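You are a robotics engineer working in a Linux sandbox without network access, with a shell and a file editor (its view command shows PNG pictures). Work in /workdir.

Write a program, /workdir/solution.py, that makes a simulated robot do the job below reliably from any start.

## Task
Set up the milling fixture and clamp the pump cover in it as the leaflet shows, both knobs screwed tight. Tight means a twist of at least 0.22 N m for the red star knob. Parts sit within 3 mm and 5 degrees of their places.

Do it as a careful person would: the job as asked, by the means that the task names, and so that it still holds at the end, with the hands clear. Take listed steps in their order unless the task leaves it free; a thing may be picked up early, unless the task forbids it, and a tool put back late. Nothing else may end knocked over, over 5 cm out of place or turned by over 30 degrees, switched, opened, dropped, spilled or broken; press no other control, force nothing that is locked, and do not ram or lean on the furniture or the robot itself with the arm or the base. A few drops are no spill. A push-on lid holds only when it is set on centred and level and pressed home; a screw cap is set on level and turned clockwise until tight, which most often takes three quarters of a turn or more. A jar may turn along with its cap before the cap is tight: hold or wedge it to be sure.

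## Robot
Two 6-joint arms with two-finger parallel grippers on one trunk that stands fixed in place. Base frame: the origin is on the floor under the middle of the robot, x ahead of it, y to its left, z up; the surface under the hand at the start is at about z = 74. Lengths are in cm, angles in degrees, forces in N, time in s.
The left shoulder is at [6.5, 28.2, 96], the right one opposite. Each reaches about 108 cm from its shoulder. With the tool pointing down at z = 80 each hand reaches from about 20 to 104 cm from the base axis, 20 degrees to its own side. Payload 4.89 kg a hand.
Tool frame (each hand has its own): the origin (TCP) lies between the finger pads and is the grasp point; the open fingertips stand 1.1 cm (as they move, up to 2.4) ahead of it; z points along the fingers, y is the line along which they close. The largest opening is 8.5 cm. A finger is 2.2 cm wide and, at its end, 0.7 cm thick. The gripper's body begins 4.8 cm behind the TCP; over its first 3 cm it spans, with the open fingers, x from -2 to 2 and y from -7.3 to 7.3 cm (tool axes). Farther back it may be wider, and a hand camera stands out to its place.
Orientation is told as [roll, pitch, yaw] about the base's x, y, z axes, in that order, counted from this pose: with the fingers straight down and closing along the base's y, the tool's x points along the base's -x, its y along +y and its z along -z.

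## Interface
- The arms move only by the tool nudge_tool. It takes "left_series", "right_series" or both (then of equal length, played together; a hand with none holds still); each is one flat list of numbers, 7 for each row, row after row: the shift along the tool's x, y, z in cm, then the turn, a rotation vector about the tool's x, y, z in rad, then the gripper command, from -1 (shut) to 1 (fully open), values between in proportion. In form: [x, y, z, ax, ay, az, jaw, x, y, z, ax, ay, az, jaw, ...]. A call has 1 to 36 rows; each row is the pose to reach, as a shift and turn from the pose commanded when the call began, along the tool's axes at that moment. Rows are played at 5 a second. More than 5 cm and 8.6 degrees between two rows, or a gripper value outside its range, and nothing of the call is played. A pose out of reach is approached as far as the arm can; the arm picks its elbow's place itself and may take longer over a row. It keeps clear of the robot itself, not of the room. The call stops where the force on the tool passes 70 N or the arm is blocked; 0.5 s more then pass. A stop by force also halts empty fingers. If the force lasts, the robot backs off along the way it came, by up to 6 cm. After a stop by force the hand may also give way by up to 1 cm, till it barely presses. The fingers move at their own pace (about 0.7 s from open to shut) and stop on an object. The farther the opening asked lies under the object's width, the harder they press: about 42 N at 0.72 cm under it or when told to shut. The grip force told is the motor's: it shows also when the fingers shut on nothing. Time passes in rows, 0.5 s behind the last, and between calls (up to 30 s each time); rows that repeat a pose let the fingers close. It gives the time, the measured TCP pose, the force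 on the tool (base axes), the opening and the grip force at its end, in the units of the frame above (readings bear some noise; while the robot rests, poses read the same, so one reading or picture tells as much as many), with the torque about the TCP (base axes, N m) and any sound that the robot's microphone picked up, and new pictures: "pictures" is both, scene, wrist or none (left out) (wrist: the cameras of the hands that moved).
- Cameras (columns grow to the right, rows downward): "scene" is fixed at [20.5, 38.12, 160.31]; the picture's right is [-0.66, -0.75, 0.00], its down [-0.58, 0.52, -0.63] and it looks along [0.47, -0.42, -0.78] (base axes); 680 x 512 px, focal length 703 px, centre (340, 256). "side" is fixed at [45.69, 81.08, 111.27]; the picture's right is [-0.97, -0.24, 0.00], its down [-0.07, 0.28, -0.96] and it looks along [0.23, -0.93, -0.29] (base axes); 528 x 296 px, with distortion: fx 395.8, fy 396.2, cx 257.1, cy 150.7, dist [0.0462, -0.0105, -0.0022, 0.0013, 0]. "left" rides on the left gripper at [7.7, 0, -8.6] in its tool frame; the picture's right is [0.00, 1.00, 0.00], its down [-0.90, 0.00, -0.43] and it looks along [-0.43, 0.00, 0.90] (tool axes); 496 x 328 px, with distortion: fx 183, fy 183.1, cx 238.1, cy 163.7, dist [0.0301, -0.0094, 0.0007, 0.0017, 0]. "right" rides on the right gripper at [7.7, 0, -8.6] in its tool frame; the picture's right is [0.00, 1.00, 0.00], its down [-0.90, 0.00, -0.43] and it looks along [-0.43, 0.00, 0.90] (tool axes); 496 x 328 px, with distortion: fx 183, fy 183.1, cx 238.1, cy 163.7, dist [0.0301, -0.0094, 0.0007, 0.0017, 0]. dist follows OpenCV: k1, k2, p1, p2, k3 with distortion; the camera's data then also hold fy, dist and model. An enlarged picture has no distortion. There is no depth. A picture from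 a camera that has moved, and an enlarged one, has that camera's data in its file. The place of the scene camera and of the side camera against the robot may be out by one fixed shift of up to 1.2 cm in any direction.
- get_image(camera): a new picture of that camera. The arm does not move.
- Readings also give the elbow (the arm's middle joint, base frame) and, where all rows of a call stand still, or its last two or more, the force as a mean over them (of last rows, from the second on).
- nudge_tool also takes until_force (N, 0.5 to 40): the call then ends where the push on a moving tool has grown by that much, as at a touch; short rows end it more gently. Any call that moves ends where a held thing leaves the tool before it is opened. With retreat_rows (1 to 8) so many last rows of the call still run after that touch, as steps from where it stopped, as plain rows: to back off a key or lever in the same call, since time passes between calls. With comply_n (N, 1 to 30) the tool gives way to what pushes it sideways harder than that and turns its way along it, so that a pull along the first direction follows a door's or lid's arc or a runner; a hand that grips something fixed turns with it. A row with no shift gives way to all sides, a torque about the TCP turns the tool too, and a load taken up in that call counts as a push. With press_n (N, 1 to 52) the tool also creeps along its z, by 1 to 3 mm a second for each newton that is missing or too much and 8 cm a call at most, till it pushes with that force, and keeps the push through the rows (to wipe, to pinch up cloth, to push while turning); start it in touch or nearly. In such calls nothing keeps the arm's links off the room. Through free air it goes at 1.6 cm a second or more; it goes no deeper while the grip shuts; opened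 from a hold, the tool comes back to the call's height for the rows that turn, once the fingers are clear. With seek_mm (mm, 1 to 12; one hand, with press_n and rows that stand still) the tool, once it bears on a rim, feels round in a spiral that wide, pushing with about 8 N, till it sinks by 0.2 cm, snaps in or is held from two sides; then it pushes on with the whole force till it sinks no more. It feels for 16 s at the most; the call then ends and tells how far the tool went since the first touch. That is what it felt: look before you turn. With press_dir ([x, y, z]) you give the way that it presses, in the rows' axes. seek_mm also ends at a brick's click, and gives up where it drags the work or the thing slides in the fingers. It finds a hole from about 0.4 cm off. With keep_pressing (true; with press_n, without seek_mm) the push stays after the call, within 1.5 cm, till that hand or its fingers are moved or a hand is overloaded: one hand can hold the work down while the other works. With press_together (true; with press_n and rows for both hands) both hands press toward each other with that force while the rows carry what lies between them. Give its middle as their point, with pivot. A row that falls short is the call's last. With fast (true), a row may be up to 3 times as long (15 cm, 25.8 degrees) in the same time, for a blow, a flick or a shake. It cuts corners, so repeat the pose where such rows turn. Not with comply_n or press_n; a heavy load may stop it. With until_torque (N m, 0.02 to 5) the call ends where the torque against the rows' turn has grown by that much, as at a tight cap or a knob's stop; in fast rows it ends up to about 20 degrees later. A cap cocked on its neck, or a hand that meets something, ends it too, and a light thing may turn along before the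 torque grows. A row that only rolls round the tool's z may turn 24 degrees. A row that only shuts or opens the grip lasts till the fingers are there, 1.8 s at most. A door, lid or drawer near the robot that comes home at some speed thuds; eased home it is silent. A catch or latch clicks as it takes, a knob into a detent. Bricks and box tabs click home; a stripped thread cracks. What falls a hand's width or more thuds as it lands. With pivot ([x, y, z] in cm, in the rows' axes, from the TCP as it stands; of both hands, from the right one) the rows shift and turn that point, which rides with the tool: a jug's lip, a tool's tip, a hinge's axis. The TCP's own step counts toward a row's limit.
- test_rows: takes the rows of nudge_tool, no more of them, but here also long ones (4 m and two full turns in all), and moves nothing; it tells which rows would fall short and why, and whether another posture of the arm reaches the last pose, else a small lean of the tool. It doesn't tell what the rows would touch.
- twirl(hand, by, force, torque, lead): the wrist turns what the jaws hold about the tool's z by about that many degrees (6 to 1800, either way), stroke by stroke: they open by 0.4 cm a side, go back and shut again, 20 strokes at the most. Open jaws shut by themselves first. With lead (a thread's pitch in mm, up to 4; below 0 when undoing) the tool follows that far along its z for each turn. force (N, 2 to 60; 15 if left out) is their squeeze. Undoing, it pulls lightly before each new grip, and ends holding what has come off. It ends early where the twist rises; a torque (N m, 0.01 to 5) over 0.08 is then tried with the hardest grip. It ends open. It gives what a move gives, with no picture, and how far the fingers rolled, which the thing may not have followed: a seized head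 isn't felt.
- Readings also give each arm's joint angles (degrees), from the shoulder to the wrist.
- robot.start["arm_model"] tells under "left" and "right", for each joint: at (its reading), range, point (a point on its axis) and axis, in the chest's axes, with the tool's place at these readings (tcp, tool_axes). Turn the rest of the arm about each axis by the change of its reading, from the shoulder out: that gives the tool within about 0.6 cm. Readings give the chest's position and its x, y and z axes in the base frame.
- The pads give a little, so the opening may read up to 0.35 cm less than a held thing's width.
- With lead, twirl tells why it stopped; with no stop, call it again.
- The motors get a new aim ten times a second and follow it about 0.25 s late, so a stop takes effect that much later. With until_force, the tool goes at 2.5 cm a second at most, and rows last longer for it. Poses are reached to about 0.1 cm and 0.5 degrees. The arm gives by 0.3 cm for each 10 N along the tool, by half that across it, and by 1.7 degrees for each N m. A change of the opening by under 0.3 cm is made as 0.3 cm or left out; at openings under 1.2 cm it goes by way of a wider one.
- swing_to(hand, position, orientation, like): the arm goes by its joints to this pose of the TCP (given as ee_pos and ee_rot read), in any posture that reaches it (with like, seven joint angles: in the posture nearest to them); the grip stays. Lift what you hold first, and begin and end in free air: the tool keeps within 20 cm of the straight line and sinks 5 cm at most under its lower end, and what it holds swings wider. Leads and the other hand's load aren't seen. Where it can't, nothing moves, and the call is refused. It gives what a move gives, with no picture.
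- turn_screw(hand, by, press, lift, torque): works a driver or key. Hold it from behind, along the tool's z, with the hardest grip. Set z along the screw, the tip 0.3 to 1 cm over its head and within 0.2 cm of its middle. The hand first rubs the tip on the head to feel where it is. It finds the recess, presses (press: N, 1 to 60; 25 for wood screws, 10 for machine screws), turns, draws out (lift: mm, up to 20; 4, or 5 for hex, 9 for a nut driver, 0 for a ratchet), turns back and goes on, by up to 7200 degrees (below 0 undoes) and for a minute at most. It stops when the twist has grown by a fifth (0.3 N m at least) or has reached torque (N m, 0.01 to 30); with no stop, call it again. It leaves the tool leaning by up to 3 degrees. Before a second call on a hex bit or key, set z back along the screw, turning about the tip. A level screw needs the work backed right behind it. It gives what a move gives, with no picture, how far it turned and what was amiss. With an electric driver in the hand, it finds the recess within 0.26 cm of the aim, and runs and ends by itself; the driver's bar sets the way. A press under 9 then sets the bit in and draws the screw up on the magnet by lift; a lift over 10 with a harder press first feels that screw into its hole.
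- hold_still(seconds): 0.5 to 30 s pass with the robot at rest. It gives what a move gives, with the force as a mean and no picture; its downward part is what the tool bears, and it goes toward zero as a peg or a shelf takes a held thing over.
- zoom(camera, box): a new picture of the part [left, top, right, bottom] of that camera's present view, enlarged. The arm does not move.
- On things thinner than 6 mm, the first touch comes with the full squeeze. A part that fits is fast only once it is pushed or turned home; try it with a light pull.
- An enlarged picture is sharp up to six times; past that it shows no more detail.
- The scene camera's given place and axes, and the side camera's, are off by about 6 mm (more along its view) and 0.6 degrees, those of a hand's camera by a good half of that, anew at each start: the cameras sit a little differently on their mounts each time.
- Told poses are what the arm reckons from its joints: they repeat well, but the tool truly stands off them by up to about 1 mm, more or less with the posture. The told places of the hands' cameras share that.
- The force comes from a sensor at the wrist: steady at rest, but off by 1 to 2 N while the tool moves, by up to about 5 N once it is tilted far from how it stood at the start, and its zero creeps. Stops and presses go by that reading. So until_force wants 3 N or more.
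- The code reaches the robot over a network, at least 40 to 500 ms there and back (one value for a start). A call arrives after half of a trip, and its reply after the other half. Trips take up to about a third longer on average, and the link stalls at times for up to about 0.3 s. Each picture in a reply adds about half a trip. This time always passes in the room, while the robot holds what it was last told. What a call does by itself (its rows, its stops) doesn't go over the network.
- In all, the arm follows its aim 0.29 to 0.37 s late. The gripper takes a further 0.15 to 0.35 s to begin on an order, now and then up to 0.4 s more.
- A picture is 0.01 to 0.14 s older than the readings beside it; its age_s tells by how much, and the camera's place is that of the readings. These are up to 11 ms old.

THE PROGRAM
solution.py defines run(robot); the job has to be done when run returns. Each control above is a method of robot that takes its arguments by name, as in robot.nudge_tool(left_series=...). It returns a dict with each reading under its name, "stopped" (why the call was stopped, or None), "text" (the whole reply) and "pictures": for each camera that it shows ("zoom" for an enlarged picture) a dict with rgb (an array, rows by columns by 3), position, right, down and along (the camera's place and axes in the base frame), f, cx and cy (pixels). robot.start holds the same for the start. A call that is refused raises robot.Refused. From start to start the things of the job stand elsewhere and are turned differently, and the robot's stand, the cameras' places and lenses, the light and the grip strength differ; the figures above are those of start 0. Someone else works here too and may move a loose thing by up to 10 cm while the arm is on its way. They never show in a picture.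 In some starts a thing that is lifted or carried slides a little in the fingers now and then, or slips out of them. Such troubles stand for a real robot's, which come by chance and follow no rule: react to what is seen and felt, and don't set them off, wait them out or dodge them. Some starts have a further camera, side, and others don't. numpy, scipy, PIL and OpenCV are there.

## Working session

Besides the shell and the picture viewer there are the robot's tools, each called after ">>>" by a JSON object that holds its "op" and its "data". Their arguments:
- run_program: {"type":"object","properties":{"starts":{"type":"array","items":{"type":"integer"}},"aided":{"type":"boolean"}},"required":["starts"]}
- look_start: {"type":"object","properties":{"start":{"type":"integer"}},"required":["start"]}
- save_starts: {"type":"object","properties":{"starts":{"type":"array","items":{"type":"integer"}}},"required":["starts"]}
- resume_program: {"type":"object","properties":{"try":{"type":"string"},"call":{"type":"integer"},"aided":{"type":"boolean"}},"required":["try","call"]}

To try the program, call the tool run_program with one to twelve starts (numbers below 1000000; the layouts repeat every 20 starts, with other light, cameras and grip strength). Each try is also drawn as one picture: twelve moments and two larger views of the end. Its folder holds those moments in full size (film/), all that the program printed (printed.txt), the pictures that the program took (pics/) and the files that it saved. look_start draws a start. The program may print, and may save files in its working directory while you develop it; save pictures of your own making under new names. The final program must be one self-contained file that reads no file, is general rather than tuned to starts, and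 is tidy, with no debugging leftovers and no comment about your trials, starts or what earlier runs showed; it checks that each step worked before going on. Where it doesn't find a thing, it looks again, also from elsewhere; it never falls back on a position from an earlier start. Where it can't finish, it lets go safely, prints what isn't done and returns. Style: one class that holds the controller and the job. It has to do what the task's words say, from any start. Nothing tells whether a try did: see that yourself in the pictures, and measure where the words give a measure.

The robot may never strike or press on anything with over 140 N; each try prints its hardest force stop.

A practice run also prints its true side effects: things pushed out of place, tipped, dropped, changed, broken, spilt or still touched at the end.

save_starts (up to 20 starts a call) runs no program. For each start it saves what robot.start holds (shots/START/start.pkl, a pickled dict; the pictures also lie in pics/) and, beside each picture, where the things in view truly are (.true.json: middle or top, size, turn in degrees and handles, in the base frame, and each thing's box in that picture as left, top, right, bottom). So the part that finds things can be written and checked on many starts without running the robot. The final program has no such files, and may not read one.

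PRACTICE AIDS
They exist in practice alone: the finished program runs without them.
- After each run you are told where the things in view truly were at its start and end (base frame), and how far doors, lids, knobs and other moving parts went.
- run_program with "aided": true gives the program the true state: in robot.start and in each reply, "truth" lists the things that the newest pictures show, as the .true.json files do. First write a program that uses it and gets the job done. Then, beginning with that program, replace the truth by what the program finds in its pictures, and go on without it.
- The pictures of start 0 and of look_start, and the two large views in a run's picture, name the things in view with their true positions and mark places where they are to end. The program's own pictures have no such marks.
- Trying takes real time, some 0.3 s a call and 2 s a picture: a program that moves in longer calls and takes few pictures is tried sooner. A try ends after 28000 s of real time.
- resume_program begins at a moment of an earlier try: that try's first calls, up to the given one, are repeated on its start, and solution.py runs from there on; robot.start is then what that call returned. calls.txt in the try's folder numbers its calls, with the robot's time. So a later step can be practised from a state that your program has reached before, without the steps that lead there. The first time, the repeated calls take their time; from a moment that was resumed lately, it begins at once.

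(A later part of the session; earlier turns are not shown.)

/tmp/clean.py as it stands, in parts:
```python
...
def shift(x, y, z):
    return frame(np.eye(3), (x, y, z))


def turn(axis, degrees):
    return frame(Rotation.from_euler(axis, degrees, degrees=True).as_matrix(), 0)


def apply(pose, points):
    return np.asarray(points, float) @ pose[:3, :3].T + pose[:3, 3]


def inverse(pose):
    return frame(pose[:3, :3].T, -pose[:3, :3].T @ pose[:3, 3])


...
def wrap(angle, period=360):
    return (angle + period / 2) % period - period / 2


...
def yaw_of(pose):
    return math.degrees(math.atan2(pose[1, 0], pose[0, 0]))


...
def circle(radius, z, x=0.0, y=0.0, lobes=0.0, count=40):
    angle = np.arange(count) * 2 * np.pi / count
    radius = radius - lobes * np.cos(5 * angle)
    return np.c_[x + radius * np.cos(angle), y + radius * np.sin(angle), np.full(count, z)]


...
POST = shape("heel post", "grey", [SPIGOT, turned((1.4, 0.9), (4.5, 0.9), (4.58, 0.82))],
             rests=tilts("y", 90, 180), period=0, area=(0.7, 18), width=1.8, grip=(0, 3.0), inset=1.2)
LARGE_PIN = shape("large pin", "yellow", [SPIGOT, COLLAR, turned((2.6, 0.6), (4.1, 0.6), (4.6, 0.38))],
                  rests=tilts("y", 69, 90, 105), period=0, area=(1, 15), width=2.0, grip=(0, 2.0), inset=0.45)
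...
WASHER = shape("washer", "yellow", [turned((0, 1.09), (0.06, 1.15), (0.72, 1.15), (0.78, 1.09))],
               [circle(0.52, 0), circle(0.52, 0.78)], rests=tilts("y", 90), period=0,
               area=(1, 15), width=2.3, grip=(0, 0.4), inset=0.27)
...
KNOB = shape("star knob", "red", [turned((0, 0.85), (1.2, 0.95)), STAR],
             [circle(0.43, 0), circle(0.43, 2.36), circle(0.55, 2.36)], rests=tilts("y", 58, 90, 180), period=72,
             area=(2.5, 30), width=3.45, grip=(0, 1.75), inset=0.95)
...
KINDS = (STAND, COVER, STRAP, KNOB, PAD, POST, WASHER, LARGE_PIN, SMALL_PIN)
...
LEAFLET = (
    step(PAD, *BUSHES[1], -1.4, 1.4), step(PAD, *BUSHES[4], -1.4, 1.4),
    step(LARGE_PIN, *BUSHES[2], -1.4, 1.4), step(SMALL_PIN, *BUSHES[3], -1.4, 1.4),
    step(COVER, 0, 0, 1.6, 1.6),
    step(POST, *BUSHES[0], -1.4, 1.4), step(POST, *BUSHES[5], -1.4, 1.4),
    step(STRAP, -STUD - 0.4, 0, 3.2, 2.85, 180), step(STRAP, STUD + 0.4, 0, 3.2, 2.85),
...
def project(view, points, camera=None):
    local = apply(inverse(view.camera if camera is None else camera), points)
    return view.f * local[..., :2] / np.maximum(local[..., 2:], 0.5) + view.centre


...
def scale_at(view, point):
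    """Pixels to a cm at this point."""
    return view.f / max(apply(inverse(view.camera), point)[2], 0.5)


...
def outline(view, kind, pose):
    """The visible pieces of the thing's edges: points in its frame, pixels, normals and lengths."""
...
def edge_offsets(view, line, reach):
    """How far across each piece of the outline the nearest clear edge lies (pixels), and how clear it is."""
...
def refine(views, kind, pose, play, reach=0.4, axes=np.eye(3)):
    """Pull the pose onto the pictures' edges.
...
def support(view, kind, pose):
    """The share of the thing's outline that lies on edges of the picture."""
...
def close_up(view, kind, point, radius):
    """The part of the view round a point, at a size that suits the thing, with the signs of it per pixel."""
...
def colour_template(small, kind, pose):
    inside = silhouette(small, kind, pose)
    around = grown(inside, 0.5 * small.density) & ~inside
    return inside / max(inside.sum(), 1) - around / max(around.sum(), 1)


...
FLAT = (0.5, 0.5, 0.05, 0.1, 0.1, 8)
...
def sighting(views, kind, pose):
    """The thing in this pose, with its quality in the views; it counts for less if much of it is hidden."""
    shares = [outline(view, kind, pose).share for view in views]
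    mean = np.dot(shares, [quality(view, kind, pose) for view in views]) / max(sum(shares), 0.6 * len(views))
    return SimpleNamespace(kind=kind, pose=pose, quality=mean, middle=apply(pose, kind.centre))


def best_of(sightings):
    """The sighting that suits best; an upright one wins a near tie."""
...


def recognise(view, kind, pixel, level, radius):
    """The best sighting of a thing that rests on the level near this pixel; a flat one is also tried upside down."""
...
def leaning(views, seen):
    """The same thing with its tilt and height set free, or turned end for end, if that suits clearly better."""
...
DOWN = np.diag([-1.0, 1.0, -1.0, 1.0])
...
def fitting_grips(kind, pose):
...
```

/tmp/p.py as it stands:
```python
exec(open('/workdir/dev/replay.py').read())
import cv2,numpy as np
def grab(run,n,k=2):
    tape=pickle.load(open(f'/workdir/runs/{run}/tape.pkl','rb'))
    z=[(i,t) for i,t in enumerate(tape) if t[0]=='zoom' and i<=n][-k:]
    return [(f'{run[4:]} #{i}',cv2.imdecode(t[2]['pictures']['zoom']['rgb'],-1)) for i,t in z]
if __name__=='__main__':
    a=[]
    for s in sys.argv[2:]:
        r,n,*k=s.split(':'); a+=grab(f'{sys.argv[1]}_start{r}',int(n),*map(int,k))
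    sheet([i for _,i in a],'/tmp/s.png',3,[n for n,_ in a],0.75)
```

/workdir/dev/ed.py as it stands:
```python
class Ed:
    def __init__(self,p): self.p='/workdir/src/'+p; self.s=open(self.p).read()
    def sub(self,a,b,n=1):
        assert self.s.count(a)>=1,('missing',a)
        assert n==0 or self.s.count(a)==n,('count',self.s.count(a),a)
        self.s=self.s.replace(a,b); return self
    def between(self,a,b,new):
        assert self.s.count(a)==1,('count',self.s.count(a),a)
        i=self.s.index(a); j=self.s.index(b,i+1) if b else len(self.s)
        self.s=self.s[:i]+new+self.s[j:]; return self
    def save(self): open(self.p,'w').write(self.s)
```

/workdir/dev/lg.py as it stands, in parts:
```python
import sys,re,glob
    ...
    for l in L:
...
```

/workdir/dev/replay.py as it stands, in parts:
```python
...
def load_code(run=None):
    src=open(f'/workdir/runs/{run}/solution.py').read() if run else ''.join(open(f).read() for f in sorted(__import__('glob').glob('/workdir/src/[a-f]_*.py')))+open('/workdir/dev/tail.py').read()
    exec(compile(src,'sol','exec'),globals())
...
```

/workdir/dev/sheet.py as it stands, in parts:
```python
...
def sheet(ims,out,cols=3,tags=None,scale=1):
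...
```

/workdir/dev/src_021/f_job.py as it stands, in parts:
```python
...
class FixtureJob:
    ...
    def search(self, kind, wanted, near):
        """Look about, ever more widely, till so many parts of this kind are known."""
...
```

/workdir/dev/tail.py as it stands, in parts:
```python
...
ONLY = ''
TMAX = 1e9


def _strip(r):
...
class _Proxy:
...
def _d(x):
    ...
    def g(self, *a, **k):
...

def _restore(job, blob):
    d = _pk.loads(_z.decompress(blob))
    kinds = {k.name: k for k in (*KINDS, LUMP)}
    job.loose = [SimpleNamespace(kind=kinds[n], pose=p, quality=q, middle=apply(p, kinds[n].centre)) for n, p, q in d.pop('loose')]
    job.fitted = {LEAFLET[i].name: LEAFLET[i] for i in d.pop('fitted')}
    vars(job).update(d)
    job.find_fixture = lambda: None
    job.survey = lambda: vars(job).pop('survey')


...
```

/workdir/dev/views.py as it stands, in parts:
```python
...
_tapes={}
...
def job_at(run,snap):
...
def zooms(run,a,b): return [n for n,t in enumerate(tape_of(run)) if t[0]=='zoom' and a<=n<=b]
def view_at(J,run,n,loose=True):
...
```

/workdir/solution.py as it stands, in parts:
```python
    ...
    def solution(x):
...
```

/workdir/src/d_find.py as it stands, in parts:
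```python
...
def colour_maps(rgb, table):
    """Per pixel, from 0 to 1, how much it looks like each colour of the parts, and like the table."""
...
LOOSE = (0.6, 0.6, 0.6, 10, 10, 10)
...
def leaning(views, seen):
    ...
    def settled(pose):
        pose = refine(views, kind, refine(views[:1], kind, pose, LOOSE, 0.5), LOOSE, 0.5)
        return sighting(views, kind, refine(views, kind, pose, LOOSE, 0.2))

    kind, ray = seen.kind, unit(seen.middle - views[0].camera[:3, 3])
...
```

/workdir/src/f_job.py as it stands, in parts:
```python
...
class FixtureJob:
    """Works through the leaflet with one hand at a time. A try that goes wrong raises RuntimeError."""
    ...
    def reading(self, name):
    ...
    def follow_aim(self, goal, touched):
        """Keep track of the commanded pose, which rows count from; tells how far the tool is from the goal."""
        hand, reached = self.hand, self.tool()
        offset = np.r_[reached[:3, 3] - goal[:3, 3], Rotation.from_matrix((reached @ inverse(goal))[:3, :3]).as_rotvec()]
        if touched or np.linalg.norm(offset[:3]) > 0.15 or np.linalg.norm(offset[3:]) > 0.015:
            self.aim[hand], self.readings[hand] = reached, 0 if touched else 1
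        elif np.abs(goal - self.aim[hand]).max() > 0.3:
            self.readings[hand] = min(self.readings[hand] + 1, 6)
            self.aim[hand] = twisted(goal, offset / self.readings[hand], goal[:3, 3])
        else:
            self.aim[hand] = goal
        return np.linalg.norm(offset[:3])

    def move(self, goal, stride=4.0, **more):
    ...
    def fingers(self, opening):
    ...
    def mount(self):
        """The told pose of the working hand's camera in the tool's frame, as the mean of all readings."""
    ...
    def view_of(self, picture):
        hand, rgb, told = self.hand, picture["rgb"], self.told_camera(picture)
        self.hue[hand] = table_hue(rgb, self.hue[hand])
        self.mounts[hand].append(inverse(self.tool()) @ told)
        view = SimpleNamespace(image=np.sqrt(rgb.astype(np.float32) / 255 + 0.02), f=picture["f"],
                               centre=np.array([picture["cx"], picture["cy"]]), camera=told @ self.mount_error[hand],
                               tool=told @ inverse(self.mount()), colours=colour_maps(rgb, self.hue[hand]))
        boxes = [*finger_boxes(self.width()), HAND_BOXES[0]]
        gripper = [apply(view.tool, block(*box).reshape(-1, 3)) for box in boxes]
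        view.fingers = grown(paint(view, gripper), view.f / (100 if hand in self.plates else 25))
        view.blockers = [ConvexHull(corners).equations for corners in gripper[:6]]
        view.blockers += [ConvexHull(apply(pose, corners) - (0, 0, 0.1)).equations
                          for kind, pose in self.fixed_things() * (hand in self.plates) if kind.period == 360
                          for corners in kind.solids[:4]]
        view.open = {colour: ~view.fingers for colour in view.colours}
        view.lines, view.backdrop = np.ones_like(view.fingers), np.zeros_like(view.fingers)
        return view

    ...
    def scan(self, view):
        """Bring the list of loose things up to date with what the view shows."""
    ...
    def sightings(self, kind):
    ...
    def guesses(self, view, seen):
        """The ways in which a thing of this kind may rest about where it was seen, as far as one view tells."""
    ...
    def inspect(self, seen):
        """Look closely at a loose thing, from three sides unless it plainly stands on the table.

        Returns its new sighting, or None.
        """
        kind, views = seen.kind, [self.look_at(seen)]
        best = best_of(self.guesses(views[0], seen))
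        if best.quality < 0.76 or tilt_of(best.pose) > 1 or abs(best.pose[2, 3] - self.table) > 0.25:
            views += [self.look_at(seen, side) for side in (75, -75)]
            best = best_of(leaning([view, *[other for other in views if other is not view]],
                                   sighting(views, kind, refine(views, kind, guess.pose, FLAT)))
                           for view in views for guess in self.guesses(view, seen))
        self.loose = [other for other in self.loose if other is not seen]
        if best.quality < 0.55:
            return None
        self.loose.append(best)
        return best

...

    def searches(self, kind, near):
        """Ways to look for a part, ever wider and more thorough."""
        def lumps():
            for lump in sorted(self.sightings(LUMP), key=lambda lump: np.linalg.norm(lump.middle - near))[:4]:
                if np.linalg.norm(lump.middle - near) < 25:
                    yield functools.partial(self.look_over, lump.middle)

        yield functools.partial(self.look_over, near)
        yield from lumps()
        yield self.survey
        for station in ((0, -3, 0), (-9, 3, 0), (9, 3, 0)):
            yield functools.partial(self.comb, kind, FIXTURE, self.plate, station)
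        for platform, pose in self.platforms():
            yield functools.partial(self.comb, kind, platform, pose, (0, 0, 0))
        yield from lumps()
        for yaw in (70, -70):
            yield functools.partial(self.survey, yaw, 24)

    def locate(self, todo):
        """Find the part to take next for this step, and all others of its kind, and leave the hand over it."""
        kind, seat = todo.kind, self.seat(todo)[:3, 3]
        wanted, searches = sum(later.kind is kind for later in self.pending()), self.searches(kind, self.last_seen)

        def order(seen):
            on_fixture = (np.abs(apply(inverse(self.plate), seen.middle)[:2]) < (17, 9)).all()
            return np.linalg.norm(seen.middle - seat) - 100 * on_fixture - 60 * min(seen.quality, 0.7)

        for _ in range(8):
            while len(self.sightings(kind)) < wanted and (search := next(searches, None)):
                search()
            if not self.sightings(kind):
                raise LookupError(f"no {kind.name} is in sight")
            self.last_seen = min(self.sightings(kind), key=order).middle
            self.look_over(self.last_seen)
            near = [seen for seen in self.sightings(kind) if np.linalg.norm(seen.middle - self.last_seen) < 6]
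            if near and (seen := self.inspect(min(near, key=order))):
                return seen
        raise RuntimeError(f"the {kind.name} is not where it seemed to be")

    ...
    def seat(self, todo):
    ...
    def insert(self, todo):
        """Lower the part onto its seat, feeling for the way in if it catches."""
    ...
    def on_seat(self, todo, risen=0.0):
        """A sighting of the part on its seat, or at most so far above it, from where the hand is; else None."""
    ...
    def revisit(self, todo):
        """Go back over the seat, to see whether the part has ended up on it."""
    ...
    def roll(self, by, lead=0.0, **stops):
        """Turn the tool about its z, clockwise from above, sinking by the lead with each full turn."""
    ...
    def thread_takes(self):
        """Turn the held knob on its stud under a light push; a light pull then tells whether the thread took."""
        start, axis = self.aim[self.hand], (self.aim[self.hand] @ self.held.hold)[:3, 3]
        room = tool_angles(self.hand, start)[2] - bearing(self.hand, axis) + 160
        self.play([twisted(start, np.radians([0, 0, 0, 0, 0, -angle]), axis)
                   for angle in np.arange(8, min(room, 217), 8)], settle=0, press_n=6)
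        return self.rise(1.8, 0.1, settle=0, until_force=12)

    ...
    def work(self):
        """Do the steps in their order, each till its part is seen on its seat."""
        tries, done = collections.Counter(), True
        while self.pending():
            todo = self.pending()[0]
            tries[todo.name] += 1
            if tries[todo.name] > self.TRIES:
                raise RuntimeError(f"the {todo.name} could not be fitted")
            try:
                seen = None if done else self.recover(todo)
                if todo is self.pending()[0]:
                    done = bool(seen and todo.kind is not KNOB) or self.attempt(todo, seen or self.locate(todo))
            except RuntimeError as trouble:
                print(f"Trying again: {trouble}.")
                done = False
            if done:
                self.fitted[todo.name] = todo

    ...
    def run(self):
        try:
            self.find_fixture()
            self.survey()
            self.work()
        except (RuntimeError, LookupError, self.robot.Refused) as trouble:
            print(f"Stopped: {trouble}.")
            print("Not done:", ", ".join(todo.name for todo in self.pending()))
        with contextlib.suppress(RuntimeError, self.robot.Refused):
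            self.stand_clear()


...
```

```bash
cd /workdir && python3 dev/lg.py 024_start102 300 420 | cut -c1-170; python3 dev/lg.py 024_start103 86 122 -v| cut -c1-170 | head -50; grep -n "survey" -A16 runs/024_start103/log.txt | head -20 | cut -c1-120
```

```text
== /workdir/runs/024_start102
 [#321 r] on_seat(star knob (left)) -> <star knob [67.46 8.63 83.9 ] tilt 0 yaw -82 q 0.88> 
[#321 r] SNAP 321 star knob (right)
 [#345 r] survey() -> None 
 [#348 r] inspect <star knob [ 66.19 -20.78 75.31] tilt 0 yaw 4 q 0.88> 
 [#353 r] take <grip fit at [ 66.19 -20.78 77.22] lean 0 yaw 58 pitch 0 w 3.5 cost 0.4>
 #358 {'press_n': 6} rows 27 pos [67.54, -8.48, 86.5] F [0.1, 1.5, 5.2] Tz 0.03 w 3.33 
 [#359 r] thread_takes() -> True 
 [#412 r] on_seat(star knob (right)) -> <star knob [67.5 -8.6 83.85] tilt 0 yaw -83 q 0.90> 
END t 1166.2 calls 416 cpu 161

== /workdir/runs/024_start103
 [#86 l] take <grip fit at [71.31 17.98 78.12] lean 0 yaw -4 pitch 0 w 2.4 cost 0.2>
 [#88 l] check_hold() -> True <[-0.05 0.04 4.23] tilt 179.6 yaw 176.9>
 #90 {'until_force': 6} rows 12 pos [57.49, -5.41, 80.22] F [0.2, -4.1, 0.9] Tz 0.03 w 2.34 
 [#90 l] insert(rest pad (right)) -> None height -0.01
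 [#93 l] on_seat(rest pad (right)) -> <rest pad [57.55 -5.33 77.4 ] tilt 0 yaw -91 q 0.83> 
[#93 l] SNAP 93 large pin (left)
 [#95 l] look_over([69.71 43.22 76.47]) -> ns clutter 0
 [#98 r] look_over([57.57 -5.32 76. ]) -> ns clutter 0
 [#119 l] survey() -> None 
 <star knob [ 57.43 -41.78 75.35] tilt 0 yaw 23 q 0.74>
 <washer [71.17 -5.64 74.57] tilt 0 yaw -0 q 0.74>
 <washer [ 76.67 -38.3 74.57] tilt 0 yaw -0 q 0.81>
 <strap [ 51.34 -41.61 74.77] tilt 0 yaw 93 q 0.78>
 <strap [ 61.25 -32.28 74.76] tilt 0 yaw -114 q 0.72>
 <pump cover [ 47.03 -24.47 75.06] tilt 0 yaw 151 q 0.74>
 <star knob [ 36.38 -25.87 75.36] tilt 0 yaw 37 q 0.74>
 <pin stand [56.41 27.95 75.27] tilt 0 yaw 90 q 0.87>
 <large pin [69.72 43.23 76.47] tilt 0 yaw 0 q 0.72>
 <heel post [69.04 11.13 75.07] tilt 90 yaw 29 q 0.74>
 <small pin [37.97 3.82 76.48] tilt 0 yaw 0 q 0.65>
 <heel post [42.8 -1.67 76.47] tilt 0 yaw -0 q 0.65>
 [#121 l] look_over([69.72 43.23 76.47]) -> ns clutter 0
 [#122 l] inspect <large pin [69.77 43.29 76.47] tilt 0 yaw -0 q 0.80> 
[#122 l] attempt(large pin (left), <large pin [69.77 43.29 76.47] tilt 0 yaw -0 q 0.80>) ...
4:  [160s #59 l] survey() -> None 
5-      <star knob [ 57.43 -41.75  75.35] tilt 0 yaw 23 q 0.73>
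6-      <washer [71.16 -5.67 74.57] tilt 0 yaw -0 q 0.71>
7-      <washer [ 76.69 -38.31  74.57] tilt 0 yaw -0 q 0.83>
8-      <strap [ 51.28 -41.64  74.77] tilt 0 yaw 93 q 0.85>
9-      <strap [ 61.27 -32.26  74.77] tilt 0 yaw -114 q 0.73>
10-      <pump cover [ 47.03 -24.47  75.02] tilt 0 yaw 151 q 0.75>
11-      <star knob [ 36.38 -25.84  75.36] tilt 0 yaw 38 q 0.72>
12-      <rest pad [41.94  8.36 75.68] tilt 0 yaw 0 q 0.72>
13-      <pin stand [56.47 27.99 75.25] tilt 0 yaw 90 q 0.84>
14-      <large pin [69.71 43.22 76.47] tilt 0 yaw 0 q 0.72>
15-      <rest pad [71.28 17.93 75.67] tilt 0 yaw 0 q 0.78>
16-      <heel post [69.17 11.06 74.02] tilt 88 yaw -5 q 0.75>
17-      <small pin [38.01  3.87 76.47] tilt 0 yaw 0 q 0.67>
18-      <heel post [42.82 -1.61 76.47] tilt 0 yaw -0 q 0.67>
19-      <unknown thing [ 53.62 -70.41  76.18] tilt 0 yaw 0 q 0.00>
20-[160s #59 l] SNAP 59 rest pad (left)
--
47:  [296s #119 l] survey() -> None 
48-      <star knob [ 57.43 -41.78  75.35] tilt 0 yaw 23 q 0.74>
```

```bash
cd /workdir && python3 /tmp/p.py 024 103:95:1 103:122:2 110:81:3
```

```text
(no output)
```

View /tmp/s.png

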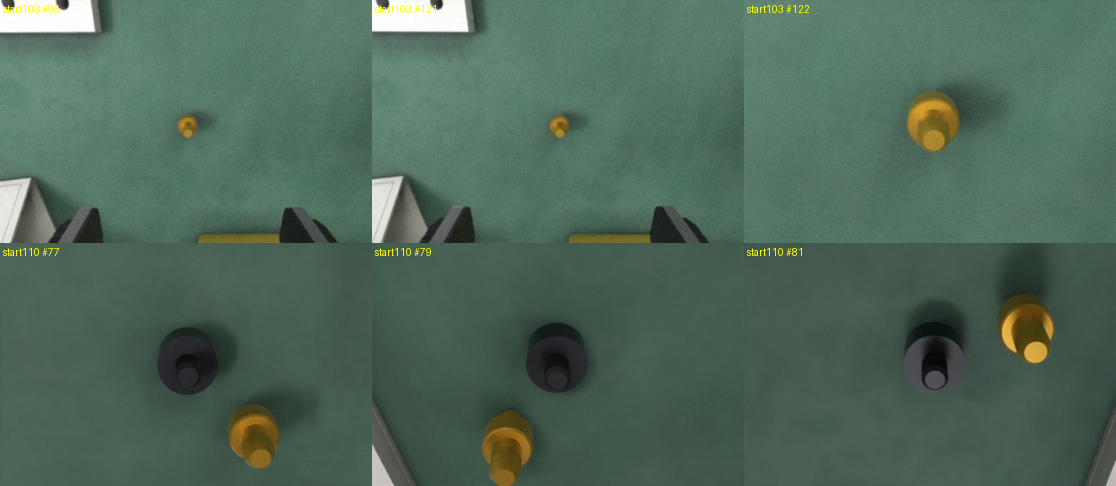

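```bash
cd /workdir && cat > /tmp/a.py <<'EOF'
exec(open('/workdir/dev/views.py').read())
run='024_start103'
for n,snap in ((95,93),(121,93)):
    J=job_at(run,snap)
    v=view_at(J,run,n)
    s=J.sightings(LARGE_PIN)[0]
    print(_d(sighting([v],s.kind,refine([v],s.kind,s.pose,FLAT))))
    px=project(v,s.middle)
    for k in (WASHER,LARGE_PIN): print('  ',_d(recognise(v,k,px,J.table,1.5)), _d(leaning([v],recognise(v,k,px,J.table,1.5))))
    J.scan(v)
    print([_d(x) for x in J.loose if np.linalg.norm(x.middle-s.middle)<10])
EOF
python3 /tmp/a.py
```

```text
<large pin [69.71 43.28 76.47] tilt 0 yaw 0 q 0.68>
   <washer [70.26 43.34 74.56] tilt 0 yaw -0 q 0.63> <washer [70.85 43.34 72.75] tilt 14 yaw -0 q 0.76>
   <large pin [69.71 43.28 76.47] tilt 0 yaw -0 q 0.68> <large pin [70.01 43.29 75.29] tilt 170 yaw 0 q 0.76>
['<washer [70.74 43.33 73.05] tilt 11 yaw 0 q 0.76>']
<large pin [69.71 43.25 76.47] tilt 0 yaw 0 q 0.71>
   <washer [70.25 43.31 74.56] tilt 0 yaw -0 q 0.64> <washer [70.84 43.31 72.84] tilt 17 yaw -0 q 0.75>
   <large pin [69.71 43.25 76.47] tilt 0 yaw -0 q 0.70> <large pin [69.71 43.25 76.47] tilt 0 yaw -0 q 0.70>
['<large pin [69.71 43.25 76.47] tilt 0 yaw 0 q 0.71>']
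```

```bash
cd /workdir && cat /tmp/t3.py; python3 - <<'EOF'
import sys; sys.path.insert(0,'/workdir/dev')
from ed import Ed
e=Ed('d_find.py')
e.sub('''        return sighting(views, kind, refine(views, kind, pose, LOOSE, 0.2))
''','''        pose = refine(views, kind, pose, LOOSE, 0.2)
        sunk = max(views[0].table - 0.3 - apply(pose, kind.corners)[:, 2].min(), 0)
        return sighting(views, kind, shift(*ray * sunk / ray[2]) @ pose)
''',1)
e.save()
e=Ed('f_job.py')
e.sub('''                               tool=told @ inverse(self.mount()), colours=colour_maps(rgb, self.hue[hand]))''',
'''                               tool=told @ inverse(self.mount()), colours=colour_maps(rgb, self.hue[hand]),
                               table=self.table)''',1)
e.sub('''    def searches(self, kind, near):
        """Ways to look for a part, ever wider and more thorough."""
''','''    def searches(self, kind):
        """Ways to look for a part, from where it was last seen on, ever wider and more thorough."""
''',1)
e.sub('''        yield functools.partial(self.look_over, near)
''','''        near = self.last_seen
        yield functools.partial(self.look_over, near)
''',1)
e.sub("self.searches(kind, self.last_seen)","self.searches(kind)",1)
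e.save()
EOF
python3 /tmp/a.py
```

```text
exec(open('/workdir/dev/views.py').read())
import re
for run in sys.argv[1:]:
    S=pickle.load(open(f'/workdir/runs/{run}/snaps.pkl','rb')); k=min(S); J=job_at(run,k); old=J.loose; J.loose=[]; t=time.time()
    for n in zooms(run,0,k)[-10:]: J.scan(view_at(J,run,n))
    out=[]
    for o in old:
        m=[s for s in J.loose if s.kind is o.kind and np.linalg.norm(s.middle-o.middle)<0.5]
        if not m: out.append('LOST '+_d(o))
    for s in J.loose:
        if not [o for o in old if s.kind is o.kind and np.linalg.norm(s.middle-o.middle)<0.5]: out.append('NEW '+_d(s))
    print(run,round(time.time()-t),len([s for s in J.loose if s.kind is not LUMP]),'minq %.2f'%min(s.quality for s in J.loose if s.kind is not LUMP),out,flush=True)
    _tapes.clear()
<large pin [69.71 43.28 76.47] tilt 0 yaw 0 q 0.68>
   <washer [70.26 43.34 74.56] tilt 0 yaw -0 q 0.63> <washer [70.26 43.34 74.56] tilt 0 yaw -0 q 0.63>
   <large pin [69.71 43.28 76.47] tilt 0 yaw -0 q 0.68> <large pin [69.71 43.28 76.47] tilt 0 yaw -0 q 0.68>
['<large pin [69.71 43.28 76.47] tilt 0 yaw -0 q 0.68>']
<large pin [69.71 43.25 76.47] tilt 0 yaw 0 q 0.71>
   <washer [70.25 43.31 74.56] tilt 0 yaw -0 q 0.64> <washer [70.25 43.31 74.56] tilt 0 yaw -0 q 0.64>
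   <large pin [69.71 43.25 76.47] tilt 0 yaw -0 q 0.70> <large pin [69.71 43.25 76.47] tilt 0 yaw -0 q 0.70>
['<large pin [69.71 43.25 76.47] tilt 0 yaw 0 q 0.71>']
```

```bash
cd /workdir && (python3 /tmp/t3.py 024_start10{0,1,2,3,4,5} & python3 /tmp/t3.py 024_start10{6,7,8,9} 024_start11{0,1}; wait) 2>&1 | cut -c1-330
```

```text
024_start100 30 14 minq 0.71 []
024_start106 36 14 minq 0.75 []
024_start101 37 14 minq 0.67 []
024_start107 36 14 minq 0.71 []
024_start108 43 14 minq 0.79 []
024_start102 62 15 minq 0.59 ['LOST <strap [49.97  2.15 72.67] tilt 106 yaw -5 q 0.61>']
024_start109 41 14 minq 0.65 []
024_start103 34 14 minq 0.67 ['LOST <heel post [69.17 11.06 74.02] tilt 88 yaw -5 q 0.75>', 'NEW <heel post [69.02 11.11 75.07] tilt 90 yaw 23 q 0.73>']
024_start104 26 13 minq 0.69 []
024_start110 50 14 minq 0.64 []
024_start111 33 14 minq 0.64 []
024_start105 51 14 minq 0.70 ['LOST <unknown thing [ 46.45 -16.11  76.11] tilt 0 yaw 0 q 0.00>', 'NEW <unknown thing [ 46.67 -15.52  76.11] tilt 0 yaw 0 q 0.00>']
```

```bash
cd /workdir && grep -n "survey" -A18 runs/024_start102/log.txt | head -19 | cut -c1-120; grep -n "survey" -A16 runs/024_start104/log.txt | head -16 | cut -c1-120; python3 dev/lg.py 024_start104 | grep -v "SNAP\|on_seat\|press_n" | cut -c1-170 | head -40;
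```

```text
4:  [185s #59 l] survey() -> None 
5-      <star knob [ 69.45 -40.69  75.29] tilt 0 yaw 67 q 0.75>
6-      <star knob [ 73.88 -26.36  75.29] tilt 0 yaw 6 q 0.77>
7-      <washer [ 69.9  -34.02  74.5 ] tilt 0 yaw -0 q 0.82>
8-      <strap [ 58.65 -22.22  74.7 ] tilt 0 yaw 97 q 0.80>
9-      <rest pad [ 78.99 -10.99  75.61] tilt 0 yaw -0 q 0.80>
10-      <small pin [75.95  5.65 76.41] tilt 0 yaw -0 q 0.77>
11-      <washer [ 51.6  -15.09  74.5 ] tilt 0 yaw -0 q 0.82>
12-      <strap [ 55.54 -34.33  74.71] tilt 0 yaw -86 q 0.81>
13-      <pin stand [66.4  27.95 75.19] tilt 0 yaw 90 q 0.89>
14-      <large pin [81.92 27.86 76.41] tilt 0 yaw 0 q 0.75>
15-      <heel post [56.87 32.38 76.4 ] tilt 0 yaw 0 q 0.71>
16-      <rest pad [80.91 15.81 75.61] tilt 0 yaw -0 q 0.81>
17-      <heel post [83.34 43.66 76.4 ] tilt 0 yaw -0 q 0.83>
18-      <pump cover [52.81 -0.24 74.93] tilt 0 yaw -2 q 0.67>
19-      <strap [49.97  2.15 72.67] tilt 106 yaw -5 q 0.61>
20-      <strap [41.65 23.33 76.29] tilt 85 yaw 90 q 0.59>
21-      <unknown thing [ 41.28 -57.5   76.11] tilt 0 yaw 0 q 0.00>
22-      <unknown thing [ 41.69 -15.45  76.11] tilt 0 yaw 0 q 0.00>
4:  [150s #59 l] survey() -> None 
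5-      <star knob [48.23 -8.17 75.32] tilt 0 yaw 67 q 0.84>
6-      <star knob [ 63.38 -20.21  75.31] tilt 0 yaw 57 q 0.70>
7-      <washer [ 47.83 -24.43  74.53] tilt 0 yaw 0 q 0.69>
8-      <large pin [72.17  2.25 76.43] tilt 0 yaw -0 q 0.78>
9-      <washer [71.77 -8.53 74.53] tilt 0 yaw 0 q 0.78>
10-      <strap [ 63.62 -30.01  74.74] tilt 0 yaw 88 q 0.75>
11-      <strap [ 61.86 -41.23  74.72] tilt 0 yaw 158 q 0.84>
12-      <pump cover [36.38 -7.47 74.96] tilt 0 yaw -84 q 0.76>
13-      <heel post [39.29  5.47 76.43] tilt 0 yaw -0 q 0.74>
14-      <pin stand [56.33 27.84 75.18] tilt 0 yaw 90 q 0.89>
15-      <rest pad [70.33 13.47 75.63] tilt 0 yaw 0 q 0.81>
16-      <rest pad [69.85 25.62 75.63] tilt 0 yaw 1 q 0.82>
17-      <small pin [36.88 32.44 76.43] tilt 0 yaw 0 q 0.79>
18-      <unknown thing [ 31.23 -57.68  76.14] tilt 0 yaw 0 q 0.00>
19-[150s #59 l] SNAP 59 rest pad (left)
== /workdir/runs/024_start104
None
 [#59 l] survey() -> None 
 [#61 l] look_over([70.33 13.47 75.63]) -> ns clutter 2
 [#62 l] inspect <rest pad [70.3 13.5 75.62] tilt 0 yaw 1 q 0.84> 
 [#67 l] take <grip fit at [70.3 13.5 78.08] lean 0 yaw -7 pitch 0 w 2.4 cost 0.2>
 [#77 l] inspect <rest pad [69.84 25.72 75.62] tilt 0 yaw -1 q 0.82> 
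 [#82 l] take <grip fit at [69.84 25.72 78.08] lean 0 yaw 4 pitch 0 w 2.4 cost 0.2>
 [#90 l] inspect <rest pad [66.5 17.55 75.62] tilt 0 yaw 1 q 0.83> 
 [#95 l] take <grip fit at [66.5 17.55 78.08] lean 0 yaw 1 pitch 0 w 2.4 cost 0.2>
 [#104 l] look_over([72.09 2.32 76.41]) -> ns clutter 19
 [#105 l] inspect <large pin [72.18 2.24 76.41] tilt 0 yaw 0 q 0.83> 
 [#110 l] take <grip fit at [72.18 2.24 78.06] lean 0 yaw -22 pitch 0 w 2.0 cost 0.2>
 [#119 l] look_over([36.88 32.44 76.43]) -> ns clutter 57
 [#120 l] inspect <small pin [36.82 32.58 76.42] tilt 0 yaw 0 q 0.79> 
 [#125 l] take <grip fit at [36.82 32.59 78.08] lean 0 yaw 14 pitch 0 w 2.0 cost 0.2>
 [#135 r] look_over([36.38 -7.47 74.96]) -> ns clutter 65
 [#136 r] inspect <pump cover [36.45 -7.56 74.94] tilt 0 yaw -84 q 0.89> 
 [#141 r] take <grip fit at [36.58 -8.75 76.39] lean 0 yaw 96 pitch 0 w 5.0 cost 1.2>
 [#158 l] inspect <heel post [48.82 5.49 76.34] tilt 0 yaw 0 q 0.59> 
 [#163 l] take <grip fit at [48.82 5.49 78.27] lean 0 yaw -6 pitch 0 w 1.8 cost 0.4>
 [#172 l] look_over([39.36 5.45 76.43]) -> ns clutter 23
 [#177 l] inspect <heel post [39.26 5.46 76.35] tilt 0 yaw -0 q 0.68> 
 [#182 l] take <grip fit at [39.26 5.46 78.28] lean 0 yaw -31 pitch 0 w 1.8 cost 0.2>
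 [#193 r] inspect <strap [ 63.62 -30. 74.78] tilt 0 yaw 88 q 0.89> 
 [#198 r] take <grip fit at [ 63.61 -30.4 76.74] lean 0 yaw 88 pitch 0 w 2.4 cost 0.5>
 [#206 r] inspect <strap [ 63.29 -30.07 74.79] tilt 0 yaw 97 q 0.88> 
 [#211 r] take <grip fit at [ 63.33 -30.47 76.75] lean 0 yaw -83 pitch 0 w 2.4 cost 0.5>
 [#221 r] inspect <strap [ 61.93 -41.16 74.71] tilt 0 yaw 158 q 0.86> 
 [#226 r] take <grip fit at [ 62.3 -41.31 76.67] lean 0 yaw -22 pitch 0 w 2.4 cost 0.2>
 [#235 r] look_over([71.84 -8.62 74.53]) -> ns clutter 13
 [#236 r] inspect <washer [71.9 -8.55 74.54] tilt 0 yaw -1 q 0.82> 
 [#241 r] take <grip fit at [71.9 -8.55 76.66] lean 0 yaw 18 pitch 0 w 2.3 cost 0.2>
 [#250 r] look_over([70.7 -7.14 81.88]) -> ns clutter 3
 [#252 r] look_over([70.65 -8.26 74.53]) -> ns clutter 3
 [#253 r] inspect <washer [70.66 -8.24 74.53] tilt 0 yaw -1 q 0.81> 
 [#258 r] take <grip fit at [70.66 -8.24 76.66] lean 0 yaw 17 pitch 0 w 2.3 cost 0.2>
 [#268 r] inspect <washer [ 47.88 -24.39 74.53] tilt 0 yaw -0 q 0.84> 
 [#273 r] take <grip fit at [ 47.88 -24.39 76.66] lean 0 yaw 3 pitch 0 w 2.3 cost 0.2>
 [#283 r] inspect <star knob [48.21 -8.08 75.34] tilt 0 yaw 67 q 0.89> 
```

```bash
cd /workdir && python3 dev/lg.py 024_start104 146 160 -v | cut -c1-150; python3 /tmp/p.py 024 104:158:6 104:177:3; grep -h "inspect(<heel" runs/0{12,13,21,22,24}_*/log.txt | grep "tilt 0 .*-> <.*tilt 0 " | sed 's/.*q //;s/>.*//' | sort | uniq -c | tr '\n' ' '
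```

```text
== /workdir/runs/024_start104
 [#148 r] on_seat(pump cover (middle)) -> <pump cover [57.52 0.03 79.84] tilt 0 yaw -90 q 0.61> 
[#148 r] SNAP 148 heel post (left)
 [#151 l] look_over([57.47 0.01 79.14]) -> ns clutter 0
 [#153 l] look_over([48.9 5.42 76.43]) -> ns clutter 0
 [#158 l] inspect <heel post [48.82 5.49 76.34] tilt 0 yaw 0 q 0.59> 
[#158 l] attempt(heel post (left), <heel post [48.82 5.49 76.34] tilt 0 yaw 0 q 0.59>) ...
      1 0.59       1 0.63       1 0.65       3 0.68       3 0.70       2 0.73       2 0.75       5 0.76       8 0.77       7 0.78      12 0.79      10 0.80       5 0.81       4 0.82       5 0.83       7 0.84       3 0.85 grep: runs/012_*/log.txt: No such file or directory
```

View /tmp/s.png

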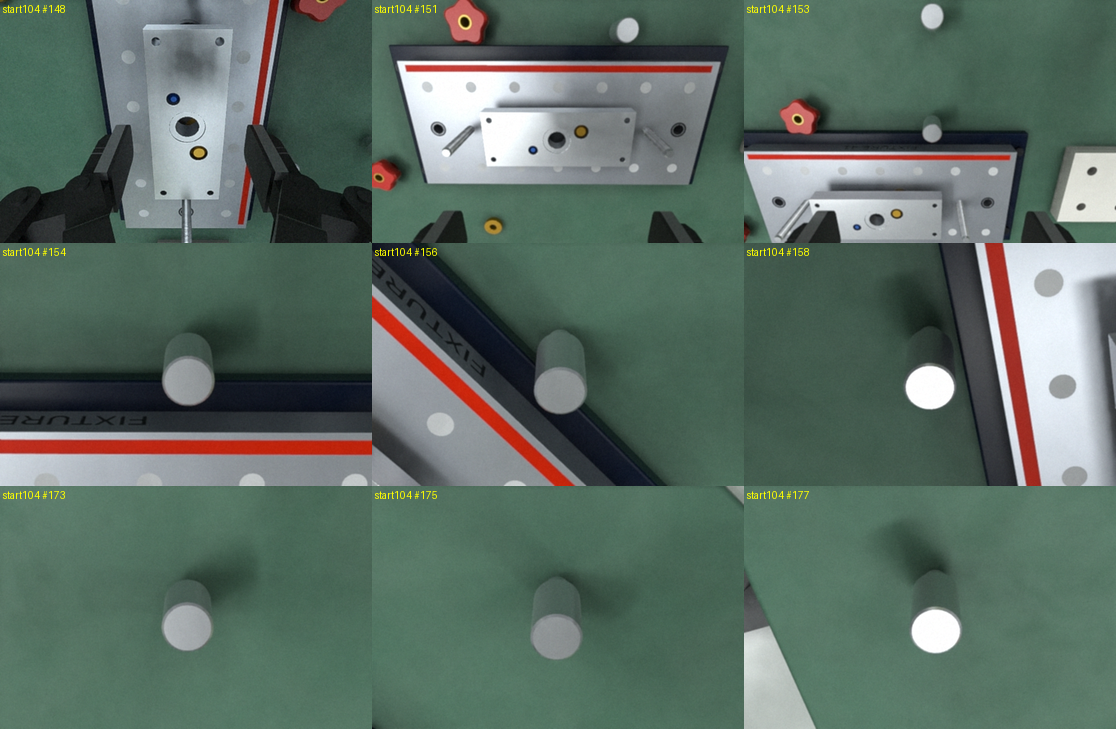

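```bash
cd /workdir && cat > /tmp/a.py <<'EOF'
exec(open('/workdir/dev/views.py').read())
def parts(view,kind,pose):
    small = close_up(view, kind, apply(pose, kind.centre), 0)
    return round(support(view,kind,pose),2), round(float((colour_template(small, kind, pose) * small.signs[..., 2]).sum()),2), round(outline(view,kind,pose).share,2)
ims=[]
for run,ns,snap,p in (('024_start104',(154,156,158),148,(48.82,5.49)),('024_start104',(173,175,177),170,(39.26,5.46)),('024_start103',(194,196,198),190,(42.86,-1.87))):
    J=job_at(run,snap)
    V=[view_at(J,run,n) for n in ns]
    pose=refine(V,POST,shift(*p,J.table),FLAT)
    print(_d(sighting(V,POST,pose)),[parts(v,POST,pose) for v in V])
    pose=refine(V,POST,pose,(.5,.5,.3,.1,.1,1))
    print(_d(sighting(V,POST,pose)),[parts(v,POST,pose) for v in V])
    for v in V:
        im=v.rgb.copy(); line=outline(v,POST,pose)
        slack = 0.7 + 0.02 * scale_at(v, apply(pose, POST.centre))
        off,clear=edge_offsets(v,line,1.5*slack); sc=clear * np.exp(-0.5 * (off / slack) ** 2)
        c=project(v,apply(pose,POST.centre)).astype(int)
        im=cv2.resize(im,None,fx=2,fy=2,interpolation=cv2.INTER_CUBIC)
        for q,s in zip(line.pixels,sc): cv2.circle(im,tuple(np.round(q*2+.5).astype(int)),1,(int(255*(1-s)),int(255*s),0),-1)
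        ims.append(im[max(2*c[1]-164,0):,max(2*c[0]-248,0):][:328,:496].copy())
sheet(ims,'/tmp/s.png',3,None,0.8)
EOF
python3 /tmp/a.py
```

```text
<heel post [48.82  5.49 76.34] tilt 0 yaw 0 q 0.58> [(0.72, 0.14, np.float64(0.58)), (0.61, 0.19, np.float64(0.56)), (0.68, 0.39, np.float64(0.92))]
<heel post [48.83  5.48 76.31] tilt 0 yaw 0 q 0.59> [(0.72, 0.14, np.float64(0.58)), (0.63, 0.19, np.float64(0.55)), (0.71, 0.39, np.float64(0.92))]
<heel post [39.26  5.46 76.35] tilt 0 yaw -0 q 0.68> [(0.79, 0.7, np.float64(1.0)), (0.7, 0.68, np.float64(1.0)), (0.62, 0.53, np.float64(1.0))]
<heel post [39.26  5.46 76.33] tilt 0 yaw -0 q 0.69> [(0.78, 0.7, np.float64(1.0)), (0.74, 0.68, np.float64(1.0)), (0.61, 0.52, np.float64(1.0))]
<heel post [42.86 -1.87 76.46] tilt 0 yaw -3 q 0.68> [(0.73, 0.69, np.float64(1.0)), (0.66, 0.68, np.float64(1.0)), (0.68, 0.57, np.float64(1.0))]
<heel post [42.86 -1.87 76.46] tilt 0 yaw -3 q 0.68> [(0.74, 0.69, np.float64(1.0)), (0.66, 0.68, np.float64(1.0)), (0.68, 0.57, np.float64(1.0))]
```

View /tmp/s.png

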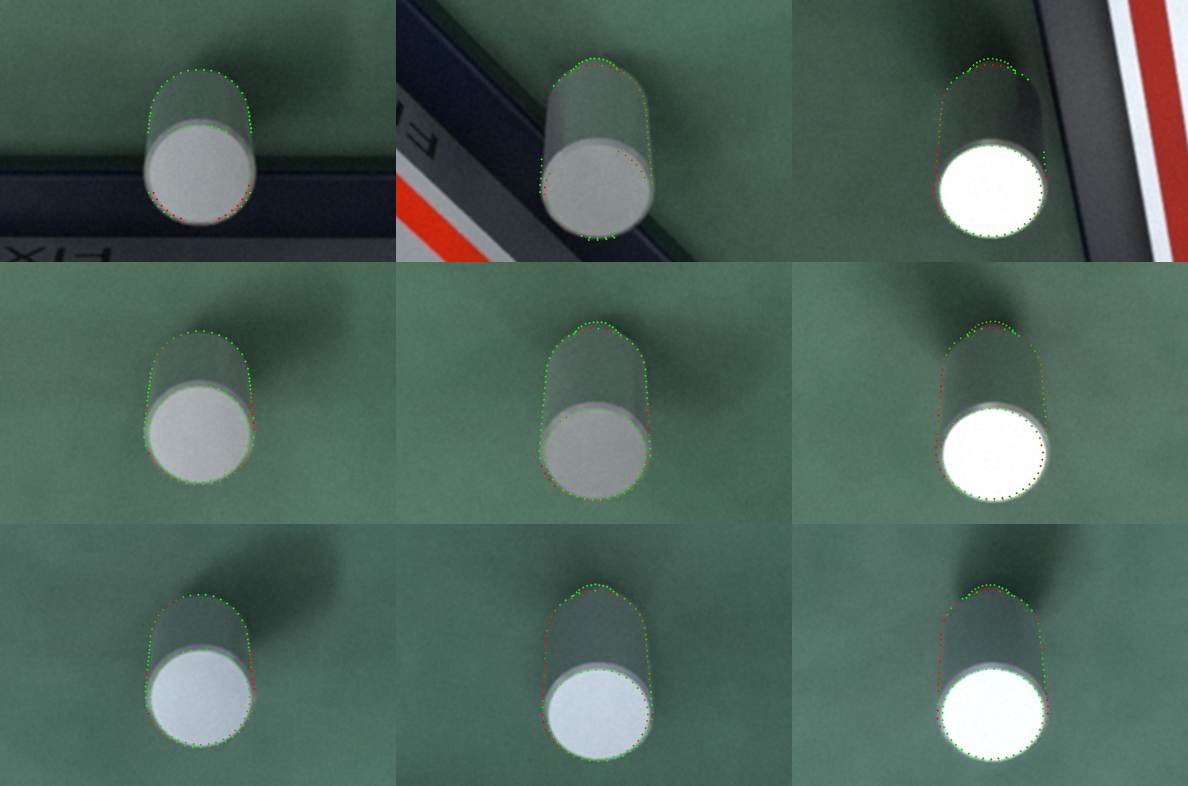

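```bash
cd /workdir && cat > /tmp/a.py <<'EOF'
exec(open('/workdir/dev/views.py').read())
import re
for run in sys.argv[1:]:
    L=open(f'/workdir/runs/{run}/log.txt').read().split('\n'); snap=None
    for l in L:
        m=re.search(r'SNAP (\d+)',l)
        if m: snap=int(m.group(1))
        m=re.search(r'#(\d+) .\] inspect\(<(.*?) \[(.*?)\] tilt (\d+).*-> None',l)
        if m:
            n=int(m.group(1)); kind=next(k for k in KINDS if k.name==m.group(2)); mid=np.array(m.group(3).split(),float)
            J=job_at(run,snap); V=[view_at(J,run,z) for z in zooms(run,n-4,n)]
            if len(V)!=3: print('?',n); continue
            seen=SimpleNamespace(kind=kind,pose=shift(*(mid-kind.centre)),middle=mid)
            best = best_of(leaning([view, *[o for o in V if o is not view]], sighting(V, kind, refine(V, kind, g.pose, FLAT))) for view in V for g in J.guesses(view, seen))
            print(run,n,_d(best),flush=True)
    _tapes.clear()
EOF
grep -l "inspect(.*-> None" runs/02[2-4]*/log.txt | tr '\n' ' '; (timeout 550 python3 /tmp/a.py 023_start76 023_start74 & timeout 550 python3 /tmp/a.py 023_start83 $(grep -l "inspect(.*-> None" runs/022*/log.txt | cut -d/ -f2); wait)
```

```text
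runs/022_start61/log.txt runs/022_start62/log.txt runs/022_start64/log.txt runs/022_start65/log.txt runs/022_start66/log.txt runs/022_start67/log.txt runs/022_start69/log.txt runs/022_start70/log.txt runs/023_start74/log.txt runs/023_start76/log.txt runs/023_start83/log.txt 023_start76 329 <rest pad [51.93 -4.58 78.64] tilt 62 yaw 96 q 0.37>
023_start83 404 <rest pad [68.38 10.87 75.19] tilt 62 yaw 56 q 0.28>
023_start76 339 <rest pad [63.27  8.54 76.58] tilt 22 yaw 2 q 0.25>
023_start83 412 <rest pad [64.25 -7.64 78.95] tilt 0 yaw -1 q 0.23>
023_start76 347 <rest pad [52.13 -4.07 80.34] tilt 90 yaw -44 q 0.29>
023_start83 419 <rest pad [64.31 -7.92 78.99] tilt 0 yaw 0 q 0.21>
023_start76 355 <rest pad [63.88  8.4  75.68] tilt 0 yaw -0 q 0.20>
023_start83 429 <rest pad [69.67 12.37 75.55] tilt 163 yaw -1 q 0.26>
023_start76 365 <rest pad [64.99  1.02 75.33] tilt 90 yaw 95 q 0.27>
023_start83 436 <rest pad [69.34 12.54 75.05] tilt 78 yaw -36 q 0.31>
023_start83 443 <rest pad [68.42 10.91 75.18] tilt 62 yaw 57 q 0.28>
023_start76 372 <rest pad [52.4  -4.35 78.6 ] tilt 60 yaw 133 q 0.34>
023_start83 454 <rest pad [68.38 10.87 75.16] tilt 62 yaw 54 q 0.29>
023_start76 381 <rest pad [ 36.92 -23.22  75.93] tilt 159 yaw 3 q 0.38>
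023_start83 464 <rest pad [ 46.96 -24.22  75.59] tilt 172 yaw -2 q 0.43>
023_start76 388 <rest pad [ 37.   -23.22  75.6 ] tilt 165 yaw -0 q 0.42>
023_start76 395 <rest pad [ 36.98 -23.21  75.65] tilt 166 yaw -1 q 0.44>
023_start74 180 <rest pad [51.27  9.95 80.09] tilt 62 yaw 64 q 0.17>
022_start61 264 <pump cover [49.92 -0.01 74.86] tilt 0 yaw -89 q 0.85>
023_start74 195 <rest pad [35.88  6.43 76.97] tilt 167 yaw 1 q 0.29>
022_start62 253 <heel post [69.02  8.67 78.18] tilt 90 yaw -58 q 0.61>
023_start74 202 <rest pad [36.13  6.42 75.55] tilt 163 yaw 3 q 0.37>
022_start62 285 <heel post [65.91  1.76 84.94] tilt 12 yaw -179 q 0.33>
022_start62 412 <heel post [88.69 19.77 74.98] tilt 90 yaw -117 q 0.40>
022_start64 144 <pump cover [32.52 -9.98 87.67] tilt 90 yaw -47 q 0.20>
022_start65 184 <pump cover [69.64  6.35 79.76] tilt 48 yaw -98 q 0.63>
022_start66 240 <pump cover [60.04  2.42 74.82] tilt 0 yaw -90 q 0.84>
022_start66 310 <pump cover [60.48  2.51 74.83] tilt 0 yaw -90 q 0.84>
022_start67 253 <heel post [60.69 -9.71 82.75] tilt 8 yaw -178 q 0.27>
022_start69 284 <pump cover [37.93 -0.66 76.54] tilt 163 yaw 36 q 0.30>
022_start70 355 <heel post [62.06 -0.01 82.99] tilt 0 yaw 0 q 0.18>
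```

```bash
cd /workdir && sed -i 's/if best.quality < 0.55:/if best.quality < 0.5:/' src/f_job.py && cat dev/build.sh && dev/build.sh && awk 'length>120{print FILENAME": "FNR": "length}' solution.py; python3 -m pyflakes solution.py; python3 -m pycodestyle --max-line-length=120 solution.py | head -30; python3 - <<'EOF'
import ast,re
src=open('/workdir/solution.py').read(); t=ast.parse(src)
names=[]
for n in ast.walk(t):
    if isinstance(n,ast.FunctionDef): names.append(n.name)
for n in t.body:
    if isinstance(n,ast.Assign):
        for x in ast.walk(n.targets[0]):
            if isinstance(x,ast.Name): names.append(x.id)
    if isinstance(n,(ast.Import,ast.ImportFrom)): names+= [a.asname or a.name for a in n.names]
for n in names:
    c=len(re.findall(r'\b'+n+r'\b',src))
    if c<2: print('unused',n)
EOF
```

```text
#!/bin/bash
# build.sh [dev [NAME=value ...]]   (SNAP=run:call)
cd /workdir
cat src/[a-f]_*.py > /tmp/clean.py
if [ "$1" = dev ]; then cat /tmp/clean.py dev/tail.py > solution.py; shift
 for a in "$@"; do k=${a%%=*}; v=${a#*=}
  if [ $k = SNAP ]; then r=${v%%:*}; n=${v#*:}; f=/workdir/runs/$r/snaps.pkl; [ -f $f ] || f=/workdir/snaps/${r}_$n.pkl; v="('$f', $n, '$r')"; fi
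  sed -i "s|^$k = .*|$k = $v|" solution.py; done
else cp /tmp/clean.py solution.py; fi
python3 -m py_compile solution.py && wc -l solution.py
1598 solution.py
solution.py: 848: 121
unused __init__
python3.13: No module named pyflakes
python3.13: No module named pycodestyle
```

```bash
cd /workdir && python3 - <<'EOF'
import sys; sys.path.insert(0,'/workdir/dev')
from ed import Ed
e=Ed('f_job.py')
e.sub('''        offset = np.r_[reached[:3, 3] - goal[:3, 3], Rotation.from_matrix((reached @ inverse(goal))[:3, :3]).as_rotvec()]
''','''        offset = np.r_[(reached - goal)[:3, 3], Rotation.from_matrix((reached @ inverse(goal))[:3, :3]).as_rotvec()]
''',1)
e.sub("for angle in np.arange(8, min(room, 217), 8)], settle=0, press_n=6)","for angle in np.linspace(0, min(room, 216), 28)[1:]], settle=0, press_n=6)",1)
e.sub("            except RuntimeError as trouble:\n                print(f\"Trying","            except (RuntimeError, ValueError, self.robot.Refused) as trouble:\n                print(f\"Trying",1)
e.sub("except (RuntimeError, LookupError, self.robot.Refused) as trouble:","except (RuntimeError, ValueError, LookupError, self.robot.Refused) as trouble:",1)
e.save()
t=open('/workdir/dev/tail.py').read()
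t=t.replace("TMAX = 1e9\n","TMAX = 1e9\nRECHECK = 0\n",1)
t=t.replace("def _restore(job, blob):",'''_work = FixtureJob.work


def _recheck(self):
    _work(self)
    for todo in LEAFLET[-2:] * RECHECK:
        a = self.revisit(todo)
        a.pose = self.seat(todo) @ turn('z', yaw_of(inverse(self.seat(todo)) @ a.pose))
        grip = next(g for g in sorted(fitting_grips(KNOB, a.pose), key=lambda g: g.cost + abs(wrap(yaw_of(a.pose @ inverse(g.hold) @ DOWN) - yaw_of(self.tool() @ DOWN))) / 300))
        tool = shift(0, 0, 0.3) @ a.pose @ inverse(grip.hold)
        self.opening[self.hand] = 5
        self.move(shift(0, 0, 4) @ tool)
        a = self.on_seat(todo)
        above = self.aim[self.hand]
        self.move(tool, 0.5)
        idle = self.reading('ft_torque')[2]
        self.fingers(0)
        T = [round(self.reading('ft_torque')[2] - idle, 2)]
        for _ in range(20):
            self.roll(1)
            T.append(round(self.reading('ft_torque')[2] - idle, 2))
            if T[-1] > 0.27:
                break
        self.fingers(5)
        self.move(above)
        b = self.on_seat(todo)
        print('RECHECK', todo.name, [float(x) for x in T], 'turned', round(wrap(yaw_of(b.pose) - yaw_of(a.pose), 72), 1))


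FixtureJob.work = _recheck


def _restore(job, blob):''',1)
open('/workdir/dev/tail.py','w').write(t)
EOF
dev/build.sh dev RECHECK=1
```

```text
1836 solution.py
```

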